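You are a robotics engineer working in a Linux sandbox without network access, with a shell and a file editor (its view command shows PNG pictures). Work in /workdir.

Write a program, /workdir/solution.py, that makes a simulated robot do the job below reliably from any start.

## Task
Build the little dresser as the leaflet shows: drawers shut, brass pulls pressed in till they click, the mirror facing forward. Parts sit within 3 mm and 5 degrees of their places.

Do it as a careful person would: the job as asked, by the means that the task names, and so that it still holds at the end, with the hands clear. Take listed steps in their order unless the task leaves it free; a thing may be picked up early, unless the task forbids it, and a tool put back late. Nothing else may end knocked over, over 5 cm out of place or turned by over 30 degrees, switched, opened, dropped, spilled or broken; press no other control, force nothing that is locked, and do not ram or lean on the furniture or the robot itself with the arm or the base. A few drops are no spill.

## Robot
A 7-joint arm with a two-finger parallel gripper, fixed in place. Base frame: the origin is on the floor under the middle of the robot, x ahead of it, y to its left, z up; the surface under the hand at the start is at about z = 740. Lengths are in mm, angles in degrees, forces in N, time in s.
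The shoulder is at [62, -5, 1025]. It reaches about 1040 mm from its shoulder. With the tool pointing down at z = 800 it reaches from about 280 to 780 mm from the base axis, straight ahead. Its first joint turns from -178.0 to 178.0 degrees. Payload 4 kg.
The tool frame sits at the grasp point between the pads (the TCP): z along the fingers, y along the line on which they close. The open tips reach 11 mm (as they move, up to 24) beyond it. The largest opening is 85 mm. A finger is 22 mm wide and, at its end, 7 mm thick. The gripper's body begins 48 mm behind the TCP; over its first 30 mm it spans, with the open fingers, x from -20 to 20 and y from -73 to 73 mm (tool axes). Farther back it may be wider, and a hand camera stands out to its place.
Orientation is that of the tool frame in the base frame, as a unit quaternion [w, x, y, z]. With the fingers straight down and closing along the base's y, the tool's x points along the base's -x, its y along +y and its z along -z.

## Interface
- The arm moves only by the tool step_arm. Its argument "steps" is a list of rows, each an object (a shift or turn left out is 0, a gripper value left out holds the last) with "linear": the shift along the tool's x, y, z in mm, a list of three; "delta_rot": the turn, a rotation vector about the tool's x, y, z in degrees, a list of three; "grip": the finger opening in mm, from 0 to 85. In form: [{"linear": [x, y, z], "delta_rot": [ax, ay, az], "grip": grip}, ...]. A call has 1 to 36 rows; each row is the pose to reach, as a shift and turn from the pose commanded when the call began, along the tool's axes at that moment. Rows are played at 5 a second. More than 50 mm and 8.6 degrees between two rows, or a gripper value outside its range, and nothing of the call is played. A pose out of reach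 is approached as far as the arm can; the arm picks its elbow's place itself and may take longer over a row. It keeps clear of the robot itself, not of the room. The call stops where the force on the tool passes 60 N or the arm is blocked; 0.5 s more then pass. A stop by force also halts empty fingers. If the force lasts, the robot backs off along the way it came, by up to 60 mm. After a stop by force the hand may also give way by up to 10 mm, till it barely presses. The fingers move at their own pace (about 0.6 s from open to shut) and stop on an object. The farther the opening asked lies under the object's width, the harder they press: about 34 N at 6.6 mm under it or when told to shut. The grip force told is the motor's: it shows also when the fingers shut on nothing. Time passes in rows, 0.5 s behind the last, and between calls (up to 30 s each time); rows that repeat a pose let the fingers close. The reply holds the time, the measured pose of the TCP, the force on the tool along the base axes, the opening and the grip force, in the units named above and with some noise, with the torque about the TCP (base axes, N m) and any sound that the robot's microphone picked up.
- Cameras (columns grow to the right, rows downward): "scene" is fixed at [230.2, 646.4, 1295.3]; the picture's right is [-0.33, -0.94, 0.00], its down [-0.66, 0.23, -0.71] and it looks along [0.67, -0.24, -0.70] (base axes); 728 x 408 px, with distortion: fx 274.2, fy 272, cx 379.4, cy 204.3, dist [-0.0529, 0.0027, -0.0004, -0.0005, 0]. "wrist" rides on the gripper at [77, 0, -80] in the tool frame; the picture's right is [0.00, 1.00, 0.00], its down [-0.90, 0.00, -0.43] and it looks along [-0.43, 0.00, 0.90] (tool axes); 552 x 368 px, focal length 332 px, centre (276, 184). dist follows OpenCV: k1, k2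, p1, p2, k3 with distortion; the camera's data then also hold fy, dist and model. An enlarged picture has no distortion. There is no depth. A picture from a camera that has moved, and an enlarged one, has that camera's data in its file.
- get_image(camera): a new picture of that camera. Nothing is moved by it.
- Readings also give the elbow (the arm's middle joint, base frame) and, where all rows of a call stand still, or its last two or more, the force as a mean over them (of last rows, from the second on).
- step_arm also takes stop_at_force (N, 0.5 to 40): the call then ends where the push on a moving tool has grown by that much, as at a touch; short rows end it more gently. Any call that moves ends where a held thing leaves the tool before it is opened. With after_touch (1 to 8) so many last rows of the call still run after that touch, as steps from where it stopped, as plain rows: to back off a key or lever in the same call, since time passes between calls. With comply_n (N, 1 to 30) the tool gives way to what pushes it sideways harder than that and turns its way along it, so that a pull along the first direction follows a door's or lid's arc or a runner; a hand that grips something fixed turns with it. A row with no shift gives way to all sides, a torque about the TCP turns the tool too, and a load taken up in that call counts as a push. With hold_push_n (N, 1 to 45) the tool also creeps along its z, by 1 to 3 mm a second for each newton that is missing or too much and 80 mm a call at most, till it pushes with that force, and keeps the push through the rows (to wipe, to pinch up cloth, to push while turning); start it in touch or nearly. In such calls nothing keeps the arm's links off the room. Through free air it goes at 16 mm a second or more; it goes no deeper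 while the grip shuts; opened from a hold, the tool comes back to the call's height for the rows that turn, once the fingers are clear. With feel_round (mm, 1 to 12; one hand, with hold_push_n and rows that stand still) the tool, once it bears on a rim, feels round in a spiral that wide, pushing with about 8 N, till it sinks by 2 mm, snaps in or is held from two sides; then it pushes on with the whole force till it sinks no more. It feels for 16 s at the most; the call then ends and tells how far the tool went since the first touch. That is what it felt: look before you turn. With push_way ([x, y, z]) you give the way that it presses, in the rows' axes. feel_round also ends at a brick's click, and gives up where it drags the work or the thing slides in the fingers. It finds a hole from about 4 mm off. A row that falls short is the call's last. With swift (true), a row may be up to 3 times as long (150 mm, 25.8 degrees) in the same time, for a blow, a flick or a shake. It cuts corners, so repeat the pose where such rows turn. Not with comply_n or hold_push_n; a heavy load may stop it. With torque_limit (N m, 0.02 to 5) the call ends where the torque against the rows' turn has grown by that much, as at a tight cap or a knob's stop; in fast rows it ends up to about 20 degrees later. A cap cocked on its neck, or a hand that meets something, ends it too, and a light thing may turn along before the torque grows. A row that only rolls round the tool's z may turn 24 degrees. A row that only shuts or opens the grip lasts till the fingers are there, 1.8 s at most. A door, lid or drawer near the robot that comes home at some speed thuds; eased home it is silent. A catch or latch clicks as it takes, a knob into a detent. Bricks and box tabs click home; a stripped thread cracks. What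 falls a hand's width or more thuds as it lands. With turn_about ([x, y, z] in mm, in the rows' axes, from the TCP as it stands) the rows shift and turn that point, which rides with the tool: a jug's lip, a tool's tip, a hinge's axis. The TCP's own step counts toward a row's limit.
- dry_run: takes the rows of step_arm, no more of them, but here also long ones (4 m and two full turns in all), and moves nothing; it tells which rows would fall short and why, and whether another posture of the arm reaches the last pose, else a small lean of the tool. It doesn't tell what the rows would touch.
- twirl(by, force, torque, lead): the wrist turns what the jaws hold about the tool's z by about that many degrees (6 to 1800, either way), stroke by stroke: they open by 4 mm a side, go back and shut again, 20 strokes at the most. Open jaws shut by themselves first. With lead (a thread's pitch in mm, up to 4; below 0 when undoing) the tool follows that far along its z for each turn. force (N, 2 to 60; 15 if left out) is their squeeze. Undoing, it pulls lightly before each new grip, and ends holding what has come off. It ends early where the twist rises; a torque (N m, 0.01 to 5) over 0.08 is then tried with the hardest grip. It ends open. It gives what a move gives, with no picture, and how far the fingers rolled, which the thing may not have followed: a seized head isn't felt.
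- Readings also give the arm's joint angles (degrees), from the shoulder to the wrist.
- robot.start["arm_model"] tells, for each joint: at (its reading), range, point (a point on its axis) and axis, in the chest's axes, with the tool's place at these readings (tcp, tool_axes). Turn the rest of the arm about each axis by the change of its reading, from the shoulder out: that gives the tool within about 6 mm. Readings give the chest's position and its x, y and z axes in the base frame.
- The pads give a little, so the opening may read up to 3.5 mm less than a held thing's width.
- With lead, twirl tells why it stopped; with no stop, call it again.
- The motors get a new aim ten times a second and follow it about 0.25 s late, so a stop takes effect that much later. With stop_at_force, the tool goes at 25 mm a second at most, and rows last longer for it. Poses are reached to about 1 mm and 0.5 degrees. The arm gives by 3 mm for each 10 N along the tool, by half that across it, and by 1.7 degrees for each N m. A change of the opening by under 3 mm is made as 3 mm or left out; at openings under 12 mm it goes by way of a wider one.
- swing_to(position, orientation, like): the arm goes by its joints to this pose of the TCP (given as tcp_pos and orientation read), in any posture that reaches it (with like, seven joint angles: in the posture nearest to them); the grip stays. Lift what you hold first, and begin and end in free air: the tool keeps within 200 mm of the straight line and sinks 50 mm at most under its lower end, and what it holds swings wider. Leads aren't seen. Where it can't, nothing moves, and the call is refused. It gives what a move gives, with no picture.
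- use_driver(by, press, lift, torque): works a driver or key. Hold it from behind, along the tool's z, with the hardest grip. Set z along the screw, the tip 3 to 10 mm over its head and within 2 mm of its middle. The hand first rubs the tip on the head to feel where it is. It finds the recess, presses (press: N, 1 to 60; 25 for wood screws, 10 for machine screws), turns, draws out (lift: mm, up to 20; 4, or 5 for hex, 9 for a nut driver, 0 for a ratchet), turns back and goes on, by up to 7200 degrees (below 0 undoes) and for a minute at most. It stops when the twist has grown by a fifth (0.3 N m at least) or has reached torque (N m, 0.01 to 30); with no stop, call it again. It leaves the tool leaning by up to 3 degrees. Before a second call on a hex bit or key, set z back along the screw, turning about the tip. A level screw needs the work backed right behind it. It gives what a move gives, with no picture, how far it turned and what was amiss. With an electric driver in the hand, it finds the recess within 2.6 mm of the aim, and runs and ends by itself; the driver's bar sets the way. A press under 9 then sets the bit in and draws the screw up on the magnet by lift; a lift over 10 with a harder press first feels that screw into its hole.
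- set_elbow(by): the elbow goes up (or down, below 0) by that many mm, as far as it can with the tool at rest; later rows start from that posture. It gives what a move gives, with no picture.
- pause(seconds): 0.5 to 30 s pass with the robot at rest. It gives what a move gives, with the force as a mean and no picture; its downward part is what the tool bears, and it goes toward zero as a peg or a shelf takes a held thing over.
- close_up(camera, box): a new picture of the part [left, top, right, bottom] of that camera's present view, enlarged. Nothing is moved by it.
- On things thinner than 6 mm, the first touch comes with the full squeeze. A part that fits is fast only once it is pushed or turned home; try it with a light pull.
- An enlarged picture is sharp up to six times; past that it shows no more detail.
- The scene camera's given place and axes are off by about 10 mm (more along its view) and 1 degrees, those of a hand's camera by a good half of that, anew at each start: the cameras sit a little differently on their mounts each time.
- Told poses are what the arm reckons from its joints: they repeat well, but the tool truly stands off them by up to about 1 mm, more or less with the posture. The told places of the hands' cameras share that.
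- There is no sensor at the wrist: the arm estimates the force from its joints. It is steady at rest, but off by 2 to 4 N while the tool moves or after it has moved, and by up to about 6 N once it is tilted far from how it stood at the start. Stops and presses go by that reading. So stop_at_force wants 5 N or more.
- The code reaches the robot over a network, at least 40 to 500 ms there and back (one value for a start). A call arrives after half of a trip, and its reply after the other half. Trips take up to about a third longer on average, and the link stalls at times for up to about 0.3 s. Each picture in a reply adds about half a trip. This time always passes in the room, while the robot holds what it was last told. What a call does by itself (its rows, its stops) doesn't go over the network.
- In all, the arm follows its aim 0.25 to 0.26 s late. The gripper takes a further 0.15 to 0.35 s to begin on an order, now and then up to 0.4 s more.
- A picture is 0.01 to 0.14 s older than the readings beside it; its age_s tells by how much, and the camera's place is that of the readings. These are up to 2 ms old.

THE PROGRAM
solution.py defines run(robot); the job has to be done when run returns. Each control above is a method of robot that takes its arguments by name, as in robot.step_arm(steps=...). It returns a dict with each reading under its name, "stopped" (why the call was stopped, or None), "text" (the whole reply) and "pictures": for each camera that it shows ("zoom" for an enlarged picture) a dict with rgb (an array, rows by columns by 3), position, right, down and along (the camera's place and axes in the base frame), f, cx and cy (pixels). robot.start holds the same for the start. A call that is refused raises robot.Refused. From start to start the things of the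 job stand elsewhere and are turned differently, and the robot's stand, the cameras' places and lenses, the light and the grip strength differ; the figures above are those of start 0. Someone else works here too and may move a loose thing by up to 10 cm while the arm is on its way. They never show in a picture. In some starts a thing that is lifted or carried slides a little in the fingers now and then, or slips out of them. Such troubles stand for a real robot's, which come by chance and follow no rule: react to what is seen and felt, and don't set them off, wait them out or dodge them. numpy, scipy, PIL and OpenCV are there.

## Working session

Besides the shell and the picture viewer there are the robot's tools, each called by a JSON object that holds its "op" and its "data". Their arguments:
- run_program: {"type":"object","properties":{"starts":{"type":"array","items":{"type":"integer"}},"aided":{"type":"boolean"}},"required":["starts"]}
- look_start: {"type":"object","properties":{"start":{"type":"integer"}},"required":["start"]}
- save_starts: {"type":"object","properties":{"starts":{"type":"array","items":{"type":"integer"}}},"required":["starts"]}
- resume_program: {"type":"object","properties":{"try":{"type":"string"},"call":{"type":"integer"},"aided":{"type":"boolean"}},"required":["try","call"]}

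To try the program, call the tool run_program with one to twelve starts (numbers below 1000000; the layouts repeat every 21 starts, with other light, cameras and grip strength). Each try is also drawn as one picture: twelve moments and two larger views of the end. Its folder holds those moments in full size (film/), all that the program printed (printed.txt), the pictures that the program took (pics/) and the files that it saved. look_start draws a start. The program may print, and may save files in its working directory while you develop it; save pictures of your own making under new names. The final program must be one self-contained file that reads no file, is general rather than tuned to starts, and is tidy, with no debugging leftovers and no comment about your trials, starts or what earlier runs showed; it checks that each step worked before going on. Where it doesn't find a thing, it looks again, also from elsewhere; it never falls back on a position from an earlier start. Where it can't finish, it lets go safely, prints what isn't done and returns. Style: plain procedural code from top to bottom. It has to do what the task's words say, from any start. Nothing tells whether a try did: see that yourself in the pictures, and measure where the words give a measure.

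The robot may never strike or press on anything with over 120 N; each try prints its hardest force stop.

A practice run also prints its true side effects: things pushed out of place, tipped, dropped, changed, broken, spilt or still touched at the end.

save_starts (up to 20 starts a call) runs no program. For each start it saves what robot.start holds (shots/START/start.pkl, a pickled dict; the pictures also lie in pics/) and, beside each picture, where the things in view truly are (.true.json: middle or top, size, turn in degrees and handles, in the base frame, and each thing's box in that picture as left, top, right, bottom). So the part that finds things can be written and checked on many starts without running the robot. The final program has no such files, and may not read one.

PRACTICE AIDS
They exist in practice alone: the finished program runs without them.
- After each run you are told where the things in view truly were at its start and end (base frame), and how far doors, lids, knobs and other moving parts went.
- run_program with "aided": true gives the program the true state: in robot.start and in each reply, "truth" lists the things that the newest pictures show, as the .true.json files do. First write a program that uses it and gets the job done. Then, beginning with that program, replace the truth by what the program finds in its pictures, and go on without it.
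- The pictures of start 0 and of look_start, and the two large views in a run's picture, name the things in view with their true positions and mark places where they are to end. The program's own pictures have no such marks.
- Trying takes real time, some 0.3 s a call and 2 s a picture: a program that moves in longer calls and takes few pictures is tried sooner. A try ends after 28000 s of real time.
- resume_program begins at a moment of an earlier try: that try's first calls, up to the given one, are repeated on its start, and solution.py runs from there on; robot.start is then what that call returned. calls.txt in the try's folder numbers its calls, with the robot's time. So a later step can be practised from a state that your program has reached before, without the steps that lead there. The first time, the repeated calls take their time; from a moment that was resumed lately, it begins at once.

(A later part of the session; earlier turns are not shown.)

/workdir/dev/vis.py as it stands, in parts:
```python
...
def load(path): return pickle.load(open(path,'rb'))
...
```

View /workdir/dev/g1.png

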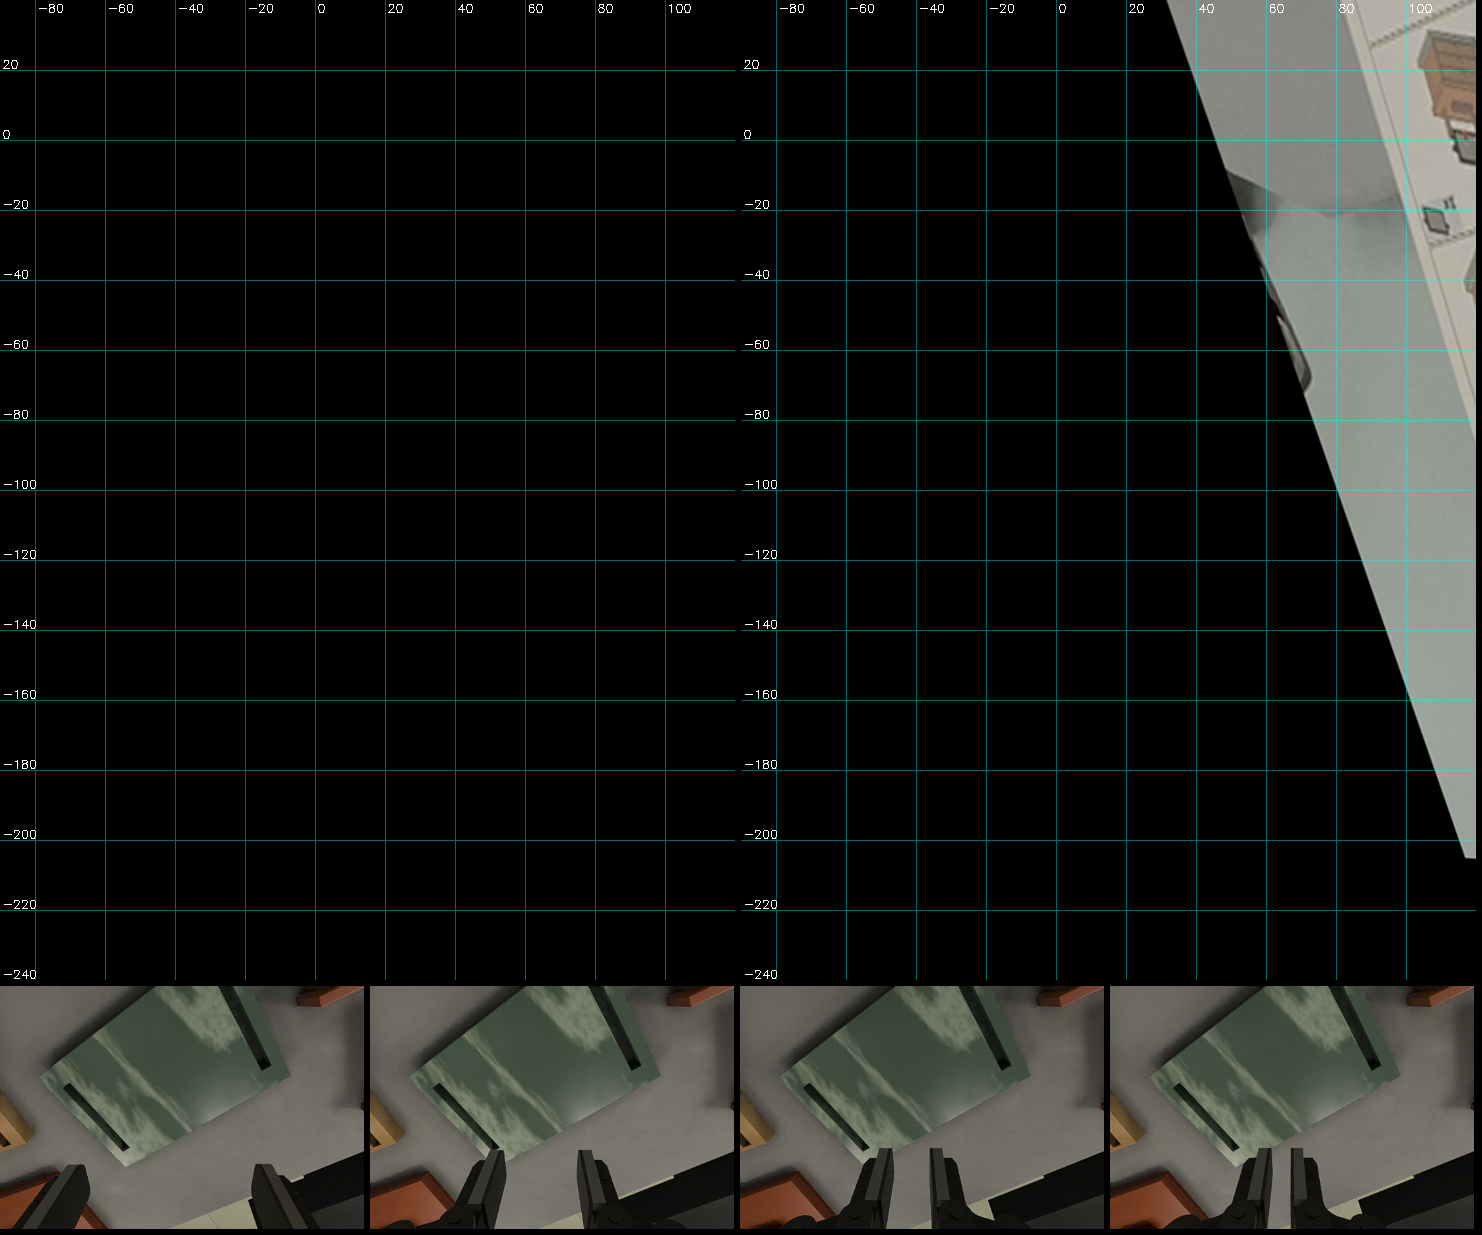

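```bash
cd /workdir && ls -la . dev runs && cat dev/base.py dev/kin.py dev/nav.py
```

```text
.:
total 36
drwxr-xr-x  7 agent agent 4096 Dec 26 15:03 .
drwxr-xr-x 22 root  root  4096 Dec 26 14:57 ..
drwxr-xr-x  2 agent agent 4096 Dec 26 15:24 dev
drwxr-xr-x  2 agent agent 4096 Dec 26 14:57 pics
drwxr-xr-x 10 agent agent 4096 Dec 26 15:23 runs
drwxr-xr-x 22 agent agent 4096 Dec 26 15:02 shots
-rw-r--r--  1 agent agent 7733 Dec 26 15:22 solution.py
drwxr-xr-x  3 agent agent 4096 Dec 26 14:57 start0

dev:
total 19068
drwxr-xr-x 2 agent agent    4096 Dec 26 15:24 .
drwxr-xr-x 7 agent agent    4096 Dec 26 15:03 ..
-rw-r--r-- 1 agent agent    2628 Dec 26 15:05 base.py
-rw-r--r-- 1 agent agent     256 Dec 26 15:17 cal0.npy
-rw-r--r-- 1 agent agent    1748 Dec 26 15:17 cal0.py
-rw-r--r-- 1 agent agent    4923 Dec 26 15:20 dims.py
-rw-r--r-- 1 agent agent     791 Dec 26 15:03 e1.py
-rw-r--r-- 1 agent agent     539 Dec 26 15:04 e2.py
-rw-r--r-- 1 agent agent    1454 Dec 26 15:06 e3.py
-rw-r--r-- 1 agent agent    1815 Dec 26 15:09 e4.py
-rw-r--r-- 1 agent agent    2247 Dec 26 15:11 e5.py
-rw-r--r-- 1 agent agent    1808 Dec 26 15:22 e6.py
-rw-r--r-- 1 agent agent  968022 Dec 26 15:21 fit0.png
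-rw-r--r-- 1 agent agent  958545 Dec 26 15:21 fit1.png
-rw-r--r-- 1 agent agent  866336 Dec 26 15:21 fit2.png
-rw-r--r-- 1 agent agent  977594 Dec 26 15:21 fit3.png
-rw-r--r-- 1 agent agent  938186 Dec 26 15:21 fit4.png
-rw-r--r-- 1 agent agent  900851 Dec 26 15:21 fit5.png
-rw-r--r-- 1 agent agent  921438 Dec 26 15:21 fit6.png
-rw-r--r-- 1 agent agent  237074 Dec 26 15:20 fitk0.png
-rw-r--r-- 1 agent agent  241732 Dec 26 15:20 fitk1.png
-rw-r--r-- 1 agent agent  806460 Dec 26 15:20 fitk2.png
-rw-r--r-- 1 agent agent  701685 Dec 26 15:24 g1.png
-rw-r--r-- 1 agent agent 2605763 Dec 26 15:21 g2.png
-rw-r--r-- 1 agent agent     626 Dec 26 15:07 grid.py
-rw-r--r-- 1 agent agent    2324 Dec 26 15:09 kin.py
-rw-r--r-- 1 agent agent     973 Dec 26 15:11 nav.py
-rw-r--r-- 1 agent agent 4044593 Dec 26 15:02 ov0.png
-rw-r--r-- 1 agent agent 4236946 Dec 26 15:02 ov1.png
-rw-r--r-- 1 agent agent     774 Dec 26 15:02 overview.py
-rw-r--r-- 1 agent agent     633 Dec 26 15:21 r1.py
-rw-r--r-- 1 agent agent     397 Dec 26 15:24 r2.py
-rw-r--r-- 1 agent agent    1472 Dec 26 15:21 rect.py
-rw-r--r-- 1 agent agent     508 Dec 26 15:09 t_kin.py
-rw-r--r-- 1 agent agent    3645 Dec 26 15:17 vis.py

runs:
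total 40
drwxr-xr-x 10 agent agent 4096 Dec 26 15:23 .
drwxr-xr-x  7 agent agent 4096 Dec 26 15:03 ..
drwxr-xr-x  3 agent agent 4096 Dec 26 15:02 002_start1
drwxr-xr-x  4 agent agent 4096 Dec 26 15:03 003_start0
drwxr-xr-x  4 agent agent 4096 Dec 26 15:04 004_start0
drwxr-xr-x  4 agent agent 4096 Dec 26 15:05 005_start0
drwxr-xr-x  4 agent agent 4096 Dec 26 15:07 006_start0
drwxr-xr-x  4 agent agent 4096 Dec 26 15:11 007_start3
drwxr-xr-x  4 agent agent 4096 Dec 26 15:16 008_start0
drwxr-xr-x  4 agent agent 4096 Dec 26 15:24 009_start0
import numpy as np, cv2, pickle
from scipy.spatial.transform import Rotation as Rot

CAM_T = np.array([77., 0, -80])
CAM_R = np.array([[0, 1., 0], [-0.9026, 0, -0.4304], [-0.4304, 0, 0.9026]]).T

def unit(v):
    v = np.asarray(v, float); return v / np.linalg.norm(v)
def quat_R(q):
    return Rot.from_quat([q[1], q[2], q[3], q[0]]).as_matrix()
def R_quat(R):
    q = Rot.from_matrix(R).as_quat(); return [float(q[3]), float(q[0]), float(q[1]), float(q[2])]
def rz(a):
    return Rot.from_euler('z', a, degrees=True).as_matrix()
DOWN = np.diag([-1., 1, -1])

class Arm:
    def __init__(s, robot):
        s.r = robot; s.last = robot.start
        s.p = np.array(robot.start['tcp_pos'], float); s.R = quat_R(robot.start['orientation'])
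    def sync(s, rep):
        s.last = rep
        s.p = np.array(rep['tcp_pos'], float); s.R = quat_R(rep['orientation'])
    def move(s, p, R=None, grip=None, step=40., ang=8., **kw):
        R = s.R if R is None else R
        p = np.asarray(p, float)
        for it in range(6):
            d = s.R.T @ (p - s.p); rv = np.degrees(Rot.from_matrix(s.R.T @ R).as_rotvec())
            n = int(max(1, np.ceil(np.linalg.norm(d) / step), np.ceil(np.linalg.norm(rv) / ang)))
            rows = []
            for i in range(1, min(n, 35) + 1):
                row = {'linear': (d * i / n).tolist(), 'delta_rot': (rv * i / n).tolist()}
                if grip is not None: row['grip'] = grip
                rows.append(row)
            rows.append(rows[-1])
            rep = s.r.step_arm(steps=rows, **kw)
            s.sync(rep)
            if rep['stopped']: print('stopped', rep['stopped']); break
            if n <= 35: break
        return rep
    def look(s, eye, at, down):
        z = unit(np.array(at, float) - eye); x = unit(np.cross(down, z)); y = np.cross(z, x)
        R = np.c_[x, y, z] @ CAM_R.T
        return s.move(np.array(eye, float) - R @ CAM_T, R)

def project(pic, P):
    P = np.atleast_2d(P) - pic['position']
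    z = P @ pic['along']
    return np.c_[pic['cx'] + pic['f'] * (P @ pic['right']) / z, pic['cy'] + pic['f'] * (P @ pic['down']) / z]

def mosaic(robot, name, box, k=4):
    w, h = 552 // k, 368 // k
    rows = []; first = None
    for y in range(box[1], box[3], h):
        row = []
        for x in range(box[0], box[2], w):
            z = robot.close_up(camera='wrist', box=[x, y, x + w, y + h])['pictures']['zoom']
            first = first or z
            row.append(z['rgb'])
        rows.append(np.hstack(row))
    im = np.vstack(rows)
    cv2.imwrite(name + '.png', im[:, :, ::-1])
    pickle.dump(dict(first, rgb=im), open(name + '.pkl', 'wb'))

class Kin:
    def __init__(s, start):
        m = start['arm_model']
        s.at = np.array(m['at'], float); s.rng = np.array(m['range'], float)
        C = np.array(start['chest axes'], float).T; o = np.array(start['chest position'], float)
        s.pt = np.array(m['point']) @ C.T + o
        s.ax = np.array(m['axis']) @ C.T; s.ax /= np.linalg.norm(s.ax, axis=1)[:, None]
        s.tcp = C @ np.array(m['tcp']) + o
        s.R0 = C @ np.array(m['tool_axes']).T
        s.K = np.array([[[0, -a[2], a[1]], [a[2], 0, -a[0]], [-a[1], a[0], 0]] for a in s.ax])
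        s.K2 = s.K @ s.K
    def fk(s, q):
        d = np.radians(np.asarray(q) - s.at)
        Rs = np.eye(3) + np.sin(d)[:, None, None] * s.K + (1 - np.cos(d))[:, None, None] * s.K2
        R = np.eye(3); t = np.zeros(3); P = np.empty((7, 3)); A = np.empty((7, 3))
        for i in range(7):
            P[i] = R @ s.pt[i] + t; A[i] = R @ s.ax[i]
            R = R @ Rs[i]; t = P[i] - R @ s.pt[i]
        return R @ s.tcp + t, R @ s.R0, P, A
    def ik(s, p, R, q0, iters=60):
        q = np.array(q0, float)
        mid = s.rng.mean(1); half = (s.rng[:, 1] - s.rng[:, 0]) / 2
        for it in range(iters):
            x, Rx, P, A = s.fk(q)
            e = np.r_[(p - x) / 300, Rot.from_matrix(R @ Rx.T).as_rotvec()]
            J = np.r_[np.cross(A, x - P).T / 300, A.T]
            Ji = J.T @ np.linalg.inv(J @ J.T + 1e-4 * np.eye(6))
            over = np.maximum(np.abs(q - mid) - (half - 35), 0) * np.sign(q - mid)
            gz = np.r_[np.cross(A[:3], P[3] - P[:3])[:, 2], 0, 0, 0, 0] / 400
            g = -over / 35 + 0.8 * gz
            dq = Ji @ e + 0.4 * (g - Ji @ (J @ g)) * (it < iters - 6)
            dq *= min(1, 0.4 / (np.abs(dq).max() + 1e-9))
            q = np.clip(q + np.degrees(dq), s.rng[:, 0] + 1, s.rng[:, 1] - 1)
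        x, Rx, P, A = s.fk(q)
        err = np.linalg.norm(p - x) + 5 * np.degrees(Rot.from_matrix(R @ Rx.T).magnitude())
        return q, err, (half - np.abs(q - mid)).min(), P[3][2]
    def best(s, p, R):
        az = np.degrees(np.arctan2(p[1], p[0] - 60))
        out = []
        for j7 in (-120, 0, 120):
            q, err, m, ez = s.ik(p, R, [az, 30, 0, 90, 0, 60, j7])
            out.append((err > 1, -min(m, 30) - ez / 20, q, err, m, ez))
        out.sort(key=lambda t: t[:2])
        return out[0][2:]
import time
def go(a, k, p, R, safe=1030):
    p = np.array(p, float)
    if a.p[2] < safe - 1: a.move([a.p[0], a.p[1], safe])
    hi = np.array([p[0], p[1], max(p[2], safe)])
    q, err, m, ez = k.best(hi, R)
    t = time.time()
    try:
        rep = a.r.swing_to(position=hi.tolist(), orientation=R_quat(R), like=q.tolist())
    except a.r.Refused as e:
        print('refused', e, hi, q, err); return False
    a.sync(rep)
    print('swing', q.round(), round(err, 1), rep['joint angles'], np.round(a.p - hi, 1), rep['time'], rep['stopped'])
    a.move(p, R)
    return True

def campose(at, az, el, dist, flip=False):
    at = np.array(at, float)
    d = np.array([np.cos(np.radians(az)) * np.cos(np.radians(el)), np.sin(np.radians(az)) * np.cos(np.radians(el)), -np.sin(np.radians(el))])
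    x = np.array([-np.sin(np.radians(az)), np.cos(np.radians(az)), 0]) * (-1 if flip else 1)
    R = np.c_[x, np.cross(d, x), d] @ CAM_R.T
    return at - dist * d - R @ CAM_T, R
```

```bash
cd /workdir && cat dev/vis.py dev/cal0.py dev/rect.py dev/grid.py; cat shots/0/pics/*scene*.true.json | head -c 6000; ls shots/0 shots/0/pics
```

```text
import numpy as np, cv2, pickle
from scipy.spatial.transform import Rotation as Rot
from scipy.optimize import least_squares
from scipy.spatial import ConvexHull
np.set_printoptions(precision=2,suppress=True,linewidth=170)

def unit(v):
    v = np.asarray(v, float); return v / np.linalg.norm(v)
def pose(p=(0,0,0), rv=(0,0,0)):
    T=np.eye(4); T[:3,:3]=Rot.from_rotvec(np.radians(rv)).as_matrix(); T[:3,3]=p; return T
def inv(T):
    I=np.eye(4); I[:3,:3]=T[:3,:3].T; I[:3,3]=-T[:3,:3].T@T[:3,3]; return I
def tf(T,P): return np.asarray(P)@T[:3,:3].T+T[:3,3]
def cam_told(pic):
    T=np.eye(4); U,_,V=np.linalg.svd(np.c_[pic['right'],pic['down'],pic['along']]); T[:3,:3]=U@V; T[:3,3]=pic['position']; return T
def proj(pic,Pc,fs=1):
    return np.stack([pic['cx']+fs*pic['f']*Pc[...,0]/Pc[...,2], pic['cy']+fs*pic['f']*Pc[...,1]/Pc[...,2]],-1)-0.5
def load(path): return pickle.load(open(path,'rb'))
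def rect(x0,x1,y0,y1,z):
    c=[(x0,y0,z),(x1,y0,z),(x1,y1,z),(x0,y1,z)]
    return [(c[i],c[(i+1)%4]) for i in range(4)]
def match(pic, uv, tang, rad):
    n=np.c_[-tang[:,1],tang[:,0]]
    s=np.arange(-rad-2,rad+2.01,0.5); t=np.arange(-3,3.1,1.5)
    G=uv[:,None,None]+s[None,:,None,None]*n[:,None,None]+t[None,None,:,None]*tang[:,None,None]
    im=pic.setdefault('g',np.sqrt(pic['rgb'].astype(np.float32)/255)*255)
    G=G.reshape(len(uv),-1,2).astype(np.float32)
    V=cv2.remap(im,G[...,0],G[...,1],cv2.INTER_LINEAR,borderMode=cv2.BORDER_REPLICATE).reshape(len(uv),len(s),len(t),3).mean(2)
    D=np.linalg.norm(V[:,4:]-V[:,:-4]+V[:,3:-1]-V[:,1:-3],axis=2); s=s[2:-2]
    i=np.clip((D*np.exp(-0.5*(s/rad)**2)).argmax(1),1,len(s)-2); r=np.arange(len(uv))
    a,b,c=D[r,i-1],D[r,i],D[r,i+1]
    ok=(b>=a)&(b>=c)&(b>8)
    off=s[i]+0.5*np.clip(0.5*(a-c)/(a-2*b+c-1e-6),-1,1)
    return uv+off[:,None]*n,n,ok,b

class Shape:
    """boxes: (x0,x1,y0,y1,z0,z1,material); cuts: (x0,x1,y0,y1,z0,z1)"""
    def __init__(s, boxes, cuts=(), step=4., like=None):
        B=np.array([b[:6] for b in boxes],float).reshape(-1,3,2); s.B=np.sort(B,2); s.mat=np.array([b[6] for b in boxes])
        s.C=np.sort(np.array(cuts,float).reshape(-1,3,2),2)
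        A=np.r_[s.B,s.C]
        if like is None:
            idx=[]
            for k,b in enumerate(A):
                for ax in range(3):
                    L=b[ax,1]-b[ax,0]
                    if L<2.5: continue
                    n=max(1,int(round((L-2)/step)))
                    for i in (0,1):
                        for j in (0,1):
                            for t in (1+(np.arange(n)+.5)/n*(L-2))/L: idx.append((k,ax,i,j,t))
            idx=np.array(idx)
        else: idx=like.idx
        k,ax,i,j=idx[:,:4].astype(int).T; r=np.arange(len(idx)); u,v=(ax+1)%3,(ax+2)%3
        P=np.zeros((len(idx),3)); P[r,ax]=A[k,ax,0]+idx[:,4]*(A[k,ax,1]-A[k,ax,0]); P[r,u]=A[k,u,i]; P[r,v]=A[k,v,j]
        I=np.eye(3); T=I[ax]
        if like is None:
            m=np.array([s.material(P+0.3*(a*I[u]+b*I[v])) for a,b in ((1,1),(1,-1),(-1,-1),(-1,1))])
            cnt=(m>=0).sum(0); kinds=np.where(m>=0,m,m.max(0)).min(0)!=m.max(0)
            keep=(cnt==1)|(kinds&(cnt<4))
            idx,P,T=idx[keep],P[keep],T[keep]
        s.idx,s.P,s.T=idx,P,T
    def material(s,P):
        ins=lambda B:((P[:,None]>B[:,:,0])&(P[:,None]<B[:,:,1])).all(2)
        b=ins(s.B); return np.where(b.any(1)&~ins(s.C).any(1),s.mat[b.argmax(1)],-1)
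    def hides(s,eye,P,m=0.4):
        d=eye-P; d[np.abs(d)<1e-6]=1e-6
        t0=(s.B[None,:,:,0]+m-P[:,None])/d[:,None]; t1=(s.B[None,:,:,1]-m-P[:,None])/d[:,None]
        a=np.minimum(t0,t1).max(2); b=np.maximum(t0,t1).min(2)
        return ((b>a)&(b>0)&(a<1)).any(1)
exec(open('dev/vis.py').read())
pics=[load(f'runs/008_start0/plinth{i}.pkl') for i in range(7)]
def edges(d):
    L,W,sx,sw,sl=d
    return np.array(rect(-L/2,L/2,-W/2,W/2,0)+rect(sx-sw/2,sx+sw/2,-sl/2,sl/2,0)+rect(-sx-sw/2,-sx+sw/2,-sl/2,sl/2,0))
ts=np.linspace(.08,.92,14)
def pts(d):
    E=edges(d); P=E[:,None,0]+ts[None,:,None]*(E[:,1]-E[:,0])[:,None]; T=np.repeat(E[:,1]-E[:,0],len(ts),0)
    keep=np.ones((12,len(ts)),bool); keep[[4,6,8,10]]=False; keep[[4,6,8,10],4:10:2]=True
    return P[keep],(T/np.linalg.norm(T,axis=1)[:,None])[keep.ravel()]
x=np.r_[np.zeros(6),467,203,762,93,216,140,90.5,11,98,1]
def cams(x,pic): return inv(cam_told(pic)@pose(x[:3],x[3:6]))@pose(x[6:9],[0,0,x[9]])
for rad in (25,15,8,4,3,3):
    M=[]
    for pic in pics:
        P,T=pts(x[10:15]); C=cams(x,pic); uv=proj(pic,tf(C,P),x[15]); t=proj(pic,tf(C,P+T),x[15])-uv; t/=np.linalg.norm(t,axis=1)[:,None]
        q,n,ok,b=match(pic,uv,t,rad); ok&=(uv>3).all(1)&(uv[:,0]<549)&(uv[:,1]<365); M.append((q,n,ok))
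    def res(x,split=False):
        P,T=pts(x[10:15]); r=[((proj(pic,tf(cams(x,pic),P),x[15])-q)*n).sum(1)[ok] for pic,(q,n,ok) in zip(pics,M)]
        if split: return r
        return np.concatenate(r+[[(x[10]-216)*10,(x[15]-1)*1e4]]+([(x[10:15]-[216,140,90.5,11,98])*10] if rad>5 else []))
    x=least_squares(res,x,loss='soft_l1',f_scale=max(rad/8,.4)).x
    print(rad,x,[round(float(np.median(np.abs(r))),2) for r in res(x,True)])
np.save('dev/cal0.npy',x)
# per-view free pose
for pic,(q,n,ok) in zip(pics,M):
    P,T=pts(x[10:15]); C=cams(x,pic)
    r=least_squares(lambda d:((proj(pic,tf(C@pose(d[:3],d[3:]),P))-q)*n).sum(1)[ok],np.zeros(6),loss='soft_l1',f_scale=.4)
    print(r.x,np.median(np.abs(r.fun)).round(2),ok.sum(),round(pic['f']))
exec(open('dev/vis.py').read())
X=np.load('dev/cal0.npy'); HE=pose(X[:3],X[3:6])
def L(n): 
    p=load(('runs/006_start0/' if n[0]=='_' else 'runs/008_start0/')+n.strip('_')+'.pkl'); p['cam']=cam_told(p)@HE; p['name']=n; return p
def rectify(pic,T,ax,val,ur,vr,sc=6,grid=10):
    u,v=[i for i in range(3) if i!=ax]
    U,V=np.meshgrid(np.arange(ur[0],ur[1],1/sc),np.arange(vr[1],vr[0],-1/sc))
    P=np.zeros(U.shape+(3,)); P[...,ax]=val; P[...,u]=U; P[...,v]=V
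    uv=proj(pic,tf(inv(pic['cam'])@T,P)).astype(np.float32)
    im=cv2.remap(pic['rgb'],uv[...,0],uv[...,1],cv2.INTER_CUBIC)[:,:,::-1]
    im=(255*(im/255.)**0.7).astype(np.uint8).copy(); o=im.copy()
    for a in np.arange(np.ceil(ur[0]/grid)*grid,ur[1],grid):
        x=int(round((a-ur[0])*sc)); cv2.line(o,(x,0),(x,o.shape[0]),(255,255,0),1); cv2.putText(im,'%g'%a,(x+2,12),0,.4,(255,255,255)); cv2.putText(o,'%g'%a,(x+2,12),0,.4,(255,255,255))
    for a in np.arange(np.ceil(vr[0]/grid)*grid,vr[1],grid):
        y=int(round((vr[1]-a)*sc)); cv2.line(o,(0,y),(o.shape[1],y),(255,255,0),1); cv2.putText(im,'%g'%a,(2,y-2),0,.4,(255,255,255)); cv2.putText(o,'%g'%a,(2,y-2),0,.4,(255,255,255))
    return cv2.addWeighted(im,.6,o,.4,0)
def sheet(rows,out):
    R=[]
    for r in rows:
        h=max(i.shape[0] for i in r); R.append(np.hstack([np.pad(i,((0,h-i.shape[0]),(0,6),(0,0))) for i in r]))
    w=max(i.shape[1] for i in R); cv2.imwrite(out,np.vstack([np.pad(i,((0,6),(0,w-i.shape[1]),(0,0))) for i in R]))
import sys, cv2, numpy as np
out=sys.argv[1]; ncol=int(sys.argv[2]); sc=float(sys.argv[3]); fs=sys.argv[4:]
ims=[cv2.imread(f) for f in fs]
h,w=ims[0].shape[:2]; w=int(w*sc); h=int(h*sc)
res=[]
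for f,im in zip(fs,ims):
    k=min(w/im.shape[1],h/im.shape[0]); t=cv2.resize(im,None,fx=k,fy=k,interpolation=cv2.INTER_AREA)
    c=np.zeros((h,w,3),np.uint8); t=t[:h,:w]; c[:t.shape[0],:t.shape[1]]=t
    cv2.putText(c,f.split('/')[-1][:-4],(4,16),0,0.55,(0,255,255),1); res.append(c)
while len(res)%ncol: res.append(np.zeros((h,w,3),np.uint8))
cv2.imwrite(out,np.vstack([np.hstack(res[i:i+ncol]) for i in range(0,len(res),ncol)]))
{"time_s": 0.0, "things": [{"name": "dresser plinth", "centre": [467.0, 203.0, 751.0], "size": [216.0, 140.0, 22.0], "yaw": 93.0, "tilt": 0, "foot_top_z": [740.0, 762.0], "box": [465, 225, 578, 306]}, {"name": "left dresser side", "centre": [592.0, 455.0, 821.0], "size": [17.0, 120.0, 149.0], "yaw": -99.0, "tilt": 0, "foot_top_z": [746.0, 895.0], "box": [394, 194, 417, 271]}, {"name": "right dresser side", "centre": [584.0, 398.0, 821.0], "size": [17.0, 120.0, 149.0], "yaw": -99.0, "tilt": 0, "foot_top_z": [746.0, 895.0], "box": [419, 191, 446, 266]}, {"name": "back panel", "centre": [601.0, 526.0, 810.0], "size": [179.0, 6.0, 127.0], "yaw": -9.0, "tilt": 4, "foot_top_z": [746.0, 874.0], "box": [364, 196, 385, 289]}, {"name": "little drawer", "centre": [344.0, -77.0, 760.0], "size": [188.0, 40.0, 112.0], "yaw": -102.0, "tilt": 90, "foot_top_z": [740.0, 780.0], "box": [597, 237, 703, 295]}, {"name": "little drawer", "centre": [505.0, -41.0, 760.0], "size": [188.0, 40.0, 112.0], "yaw": -95.0, "tilt": 90, "foot_top_z": [740.0, 780.0], "box": [542, 199, 630, 249]}, {"name": "little drawer", "centre": [435.0, -302.0, 760.0], "size": [188.0, 40.0, 112.0], "yaw": -168.0, "tilt": 90, "foot_top_z": [740.0, 780.0], "box": [621, 188, 707, 250]}, {"name": "dresser top", "centre": [370.0, 519.0, 758.0], "size": [212.0, 138.0, 36.0], "yaw": 82.0, "tilt": 0, "foot_top_z":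 [740.0, 776.0], "box": [357, 303, 490, 409]}, {"name": "mirror post", "centre": [602.0, -209.0, 793.0], "size": [12.0, 15.0, 98.0], "yaw": -114.0, "tilt": 0, "foot_top_z": [744.0, 842.0], "box": [592, 164, 613, 189]}, {"name": "mirror post", "centre": [582.0, -254.0, 793.0], "size": [12.0, 15.0, 98.0], "yaw": -114.0, "tilt": 0, "foot_top_z": [744.0, 842.0], "box": [607, 164, 630, 189]}, {"name": "framed mirror", "centre": [610.0, 585.0, 796.0], "size": [158.0, 8.0, 100.0], "yaw": -9.0, "tilt": 0, "foot_top_z": [746.0, 846.0], "box": [342, 216, 355, 284]}, {"name": "brass pull", "centre": [617.0, 44.0, 755.0], "size": [16.0, 16.0, 22.0], "yaw": -91.0, "tilt": 90, "foot_top_z": [747.0, 763.0], "box": [527, 200, 534, 208]}, {"name": "brass pull", "centre": [616.0, 4.0, 755.0], "size": [16.0, 16.0, 22.0], "yaw": -91.0, "tilt": 90, "foot_top_z": [747.0, 763.0], "box": [537, 198, 545, 204]}, {"name": "brass pull", "centre": [615.0, -36.0, 755.0], "size": [16.0, 16.0, 22.0], "yaw": -91.0, "tilt": 90, "foot_top_z": [747.0, 763.0], "box": [548, 195, 555, 201]}, {"name": "post holder", "centre": [592.0, -231.0, 748.0], "size": [90.0, 40.0, 16.0], "yaw": -114.0, "tilt": 0, "foot_top_z": [740.0, 756.0], "box": [584, 183, 620, 196]}, {"name": "knob holder", "centre": [616.0, 4.0, 746.0], "size": [120.0, 36.0, 12.0], "yaw": -91.0, "tilt": 0, "foot_top_z": [740.0, 752.0], "box": [518, 194, 560, 213]}]}shots/0:
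pics
start.pkl

shots/0/pics:
000_scene.json
000_scene.png
000_scene.true.json
000_wrist.json
000_wrist.png
000_wrist.true.json
```

View /workdir/start0/pics/000_scene.png

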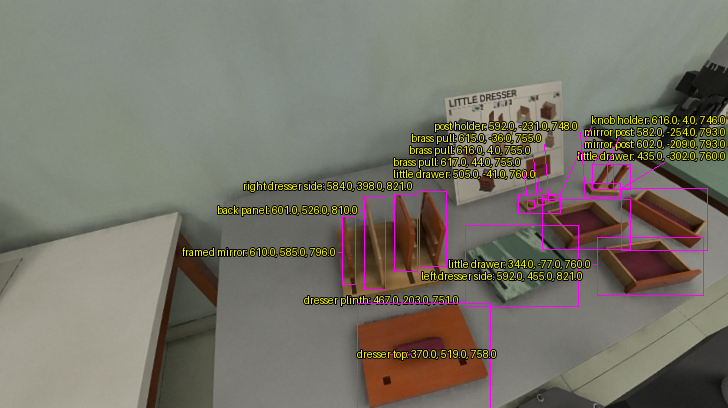

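```bash
cd /workdir && ls runs/008_start0 runs/006_start0 runs/005_start0 runs/004_start0 runs/003_start0 runs/009_start0| head -150; python3 - <<'E'
import json,glob
for s in range(20):
    th={}
    for f in glob.glob(f'shots/{s}/pics/*.true.json'):
        for t in json.load(open(f))['things']:
            th[(t['name'],tuple(t['centre']))]=t
    print(s, '; '.join(f"{k[0].replace('dresser','').replace('little','').strip()[:7]} {int(k[1][0])},{int(k[1][1])},{int(t['yaw'])}" for k,t in th.items() if k[0] not in('brass pull','mirror post')))
E
```

```text
runs/003_start0:
calls.txt
film
film.png
pics
printed.txt
solution.py

runs/004_start0:
calls.txt
film
film.png
leaflet.png
pics
printed.txt
solution.py

runs/005_start0:
calls.txt
film
film.png
leaflet2.pkl
leaflet2.png
pics
printed.txt
solution.py

runs/006_start0:
calls.txt
drawer.pkl
drawer.png
drawer_b.pkl
drawer_b.png
film
film.png
pics
plinth.pkl
plinth.png
plinth_b.pkl
plinth_b.png
posts.pkl
posts.png
posts_b.pkl
posts_b.png
printed.txt
pulls.pkl
pulls.png
pulls_b.pkl
pulls_b.png
rack.pkl
rack.png
rack_b.pkl
rack_b.png
rack_c.pkl
rack_c.png
solution.py
top.pkl
top.png
top_b.pkl
top_b.png

runs/008_start0:
calls.txt
drawer0.pkl
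drawer0.png
drawer1.pkl
drawer1.png
drawer2.pkl
drawer2.png
film
film.png
mirror4.pkl
mirror4.png
pics
plinth0.pkl
plinth0.png
plinth1.pkl
plinth1.png
plinth2.pkl
plinth2.png
plinth3.pkl
plinth3.png
plinth4.pkl
plinth4.png
plinth5.pkl
plinth5.png
plinth6.pkl
plinth6.png
posts0.pkl
posts0.png
posts1.pkl
posts1.png
posts2.pkl
posts2.png
printed.txt
pulls0.pkl
pulls0.png
pulls1.pkl
pulls1.png
side0.pkl
side0.png
side1.pkl
side1.png
side2.pkl
side2.png
side4.pkl
side4.png
side5.pkl
side5.png
solution.py
top0.pkl
top0.png
top1.pkl
top1.png
top2.pkl
top2.png

runs/009_start0:
calls.txt
film
film.png
fing0.pkl
fing10.pkl
fing20.pkl
fing40.pkl
fing85.pkl
hand_x.pkl
hand_y.pkl
pics
printed.txt
solution.py
0 plinth 467,203,93; left  s 592,455,-99; right   584,398,-99; back pa 601,526,-9; drawer 344,-77,-102; drawer 505,-41,-95; drawer 435,-302,-168; top 370,519,82; framed  610,585,-9; post ho 592,-231,-114; knob ho 616,4,-91
1 plinth 497,19,-81; left  s 569,271,-103; right   556,215,-103; back pa 584,341,-13; drawer 328,-227,-82; drawer 507,-218,-96; drawer 383,-423,177; top 355,272,-92; framed  597,399,-13
2 plinth 303,479,-136; left  s 251,694,-49; right   288,651,-49; back pa 203,747,41; drawer 379,246,-44; drawer 499,327,-50; drawer 635,156,-170; top -17,646,134; framed  163,792,41; panel r 226,719,-49; knob ho 505,540,-50
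3 plinth 249,360,-146; left  s 222,691,-46; right   262,650,-46; back pa 171,741,44; drawer 359,176,-44; drawer 492,297,-47; drawer 619,68,-150; top 63,507,140; framed  129,784,44
4 plinth 284,329,-86; left  s 192,634,-70; right   211,580,-70; back pa 166,701,20; drawer 435,136,-46; drawer 559,237,-49; drawer 670,36,-120; top 31,490,137; framed  146,757,20
5 plinth 432,-27,25; left  s 567,210,-95; right   563,153,-95; back pa 571,281,-5; drawer 318,-283,-89; drawer 479,-275,-97; drawer 465,-477,172; top 345,332,79; framed  576,341,-5; panel r 568,245,-95; knob ho 679,-154,-114; leaflet 835,-98,-90
6 plinth 551,84,172; left  s 574,307,-109; right   555,253,-109; back pa 595,375,-19; drawer 360,-106,-90; drawer 514,-232,-90; drawer 448,-424,-163; top 348,307,79; framed  615,432,-19; knob ho 623,-100,-94; leaflet 826,-72,-88
7 plinth 518,188,175; left  s 570,404,-82; right   578,348,-82; back pa 558,474,8; drawer 360,-43,-89; drawer 506,-28,-90; drawer 385,-289,179; top 344,483,-97; framed  550,534,8; panel r 563,439,-82
8 plinth 566,59,176; left  s 586,248,-84; right   592,191,-84; back pa 576,319,6; drawer 340,-138,-83; drawer 490,-193,-87; drawer 388,-384,168; top 367,287,-100; framed  570,378,6; knob ho 655,-180,-113; post ho 682,-331,-124
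9 plinth 455,-28,-74; left  s 556,212,-92; right   555,156,-92; back pa 556,284,-2; drawer 326,-275,-88; drawer 494,-275,-87; drawer 454,-477,-165; top 332,230,-88; framed  558,344,-2; panel r 555,248,-92; knob ho 598,-159,-99
10 plinth 283,408,40; left  s 210,646,-39; right   254,610,-39; back pa 153,690,51; drawer 409,165,-48; drawer 512,265,-38; drawer 620,125,-136; top 41,512,-51; framed  107,728,51; knob ho 519,440,-45; panel r 181,667,-39
11 plinth 408,158,15; left  s 608,379,-91; right   607,322,-91; back pa 607,451,-1; drawer 346,-118,-84; drawer 497,-85,-90; drawer 417,-304,-178; top 394,442,-83; framed  608,511,-1; post ho 602,-111,-98; knob ho 673,-41,-91
12 plinth 359,56,-167; left  s 526,296,-96; right   520,239,-96; back pa 532,367,-6; drawer 278,-217,-99; drawer 459,-214,-93; drawer 390,-437,-159; top 317,446,85; framed  539,427,-6; post ho 557,-336,-88; knob ho 562,-187,-88
13 plinth 410,447,55; left  s 264,622,-58; right   295,574,-58; back pa 225,682,32; drawer 445,128,-49; drawer 553,256,-45; drawer 689,22,-153; top 34,522,-65; framed  193,732,32; panel r 244,651,-58
14 plinth 508,112,18; left  s 596,339,-85; right   602,283,-85; back pa 588,410,5; drawer 331,-112,-96; drawer 494,-123,-85; drawer 400,-315,177; top 349,371,98; framed  582,470,5; knob ho 620,-74,-98; leaflet 799,-11,-86
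15 plinth 267,384,156; left  s 211,661,-49; right   249,618,-49; back pa 163,714,41; drawer 400,158,-53; drawer 509,264,-50; drawer 629,96,-125; top 21,549,-59; framed  124,760,41; panel r 187,687,-49
16 plinth 530,-23,-115; left  s 568,256,-85; right   573,199,-85; back pa 559,327,5; drawer 292,-179,-95; drawer 442,-267,-91; drawer 343,-490,154; top 355,307,-87; framed  554,387,5; knob ho 581,-256,-98; post ho 616,-385,-113
17 plinth 358,475,-21; left  s 195,693,-30; right   244,664,-30; back pa 132,727,60; drawer 331,218,-49; drawer 512,265,-43; drawer 598,76,-139; top 45,494,-50; framed  80,757,60; panel r 163,709,-30
18 plinth 445,129,-99; left  s 594,413,-74; right   610,358,-74; back pa 572,480,16; drawer 333,-118,-86; drawer 481,-112,-94; drawer 369,-320,178; top 364,452,-88; framed  555,538,16; leaflet 779,57,-91; knob ho 612,-56,-105
19 plinth 340,372,-70; left  s 218,659,-33; right   266,628,-33; back pa 157,696,57; drawer 429,125,-45; drawer 545,233,-51; drawer 576,9,-132; top 47,510,-42; framed  107,729,57; knob ho 572,363,-46; leaflet 630,523,-39
```

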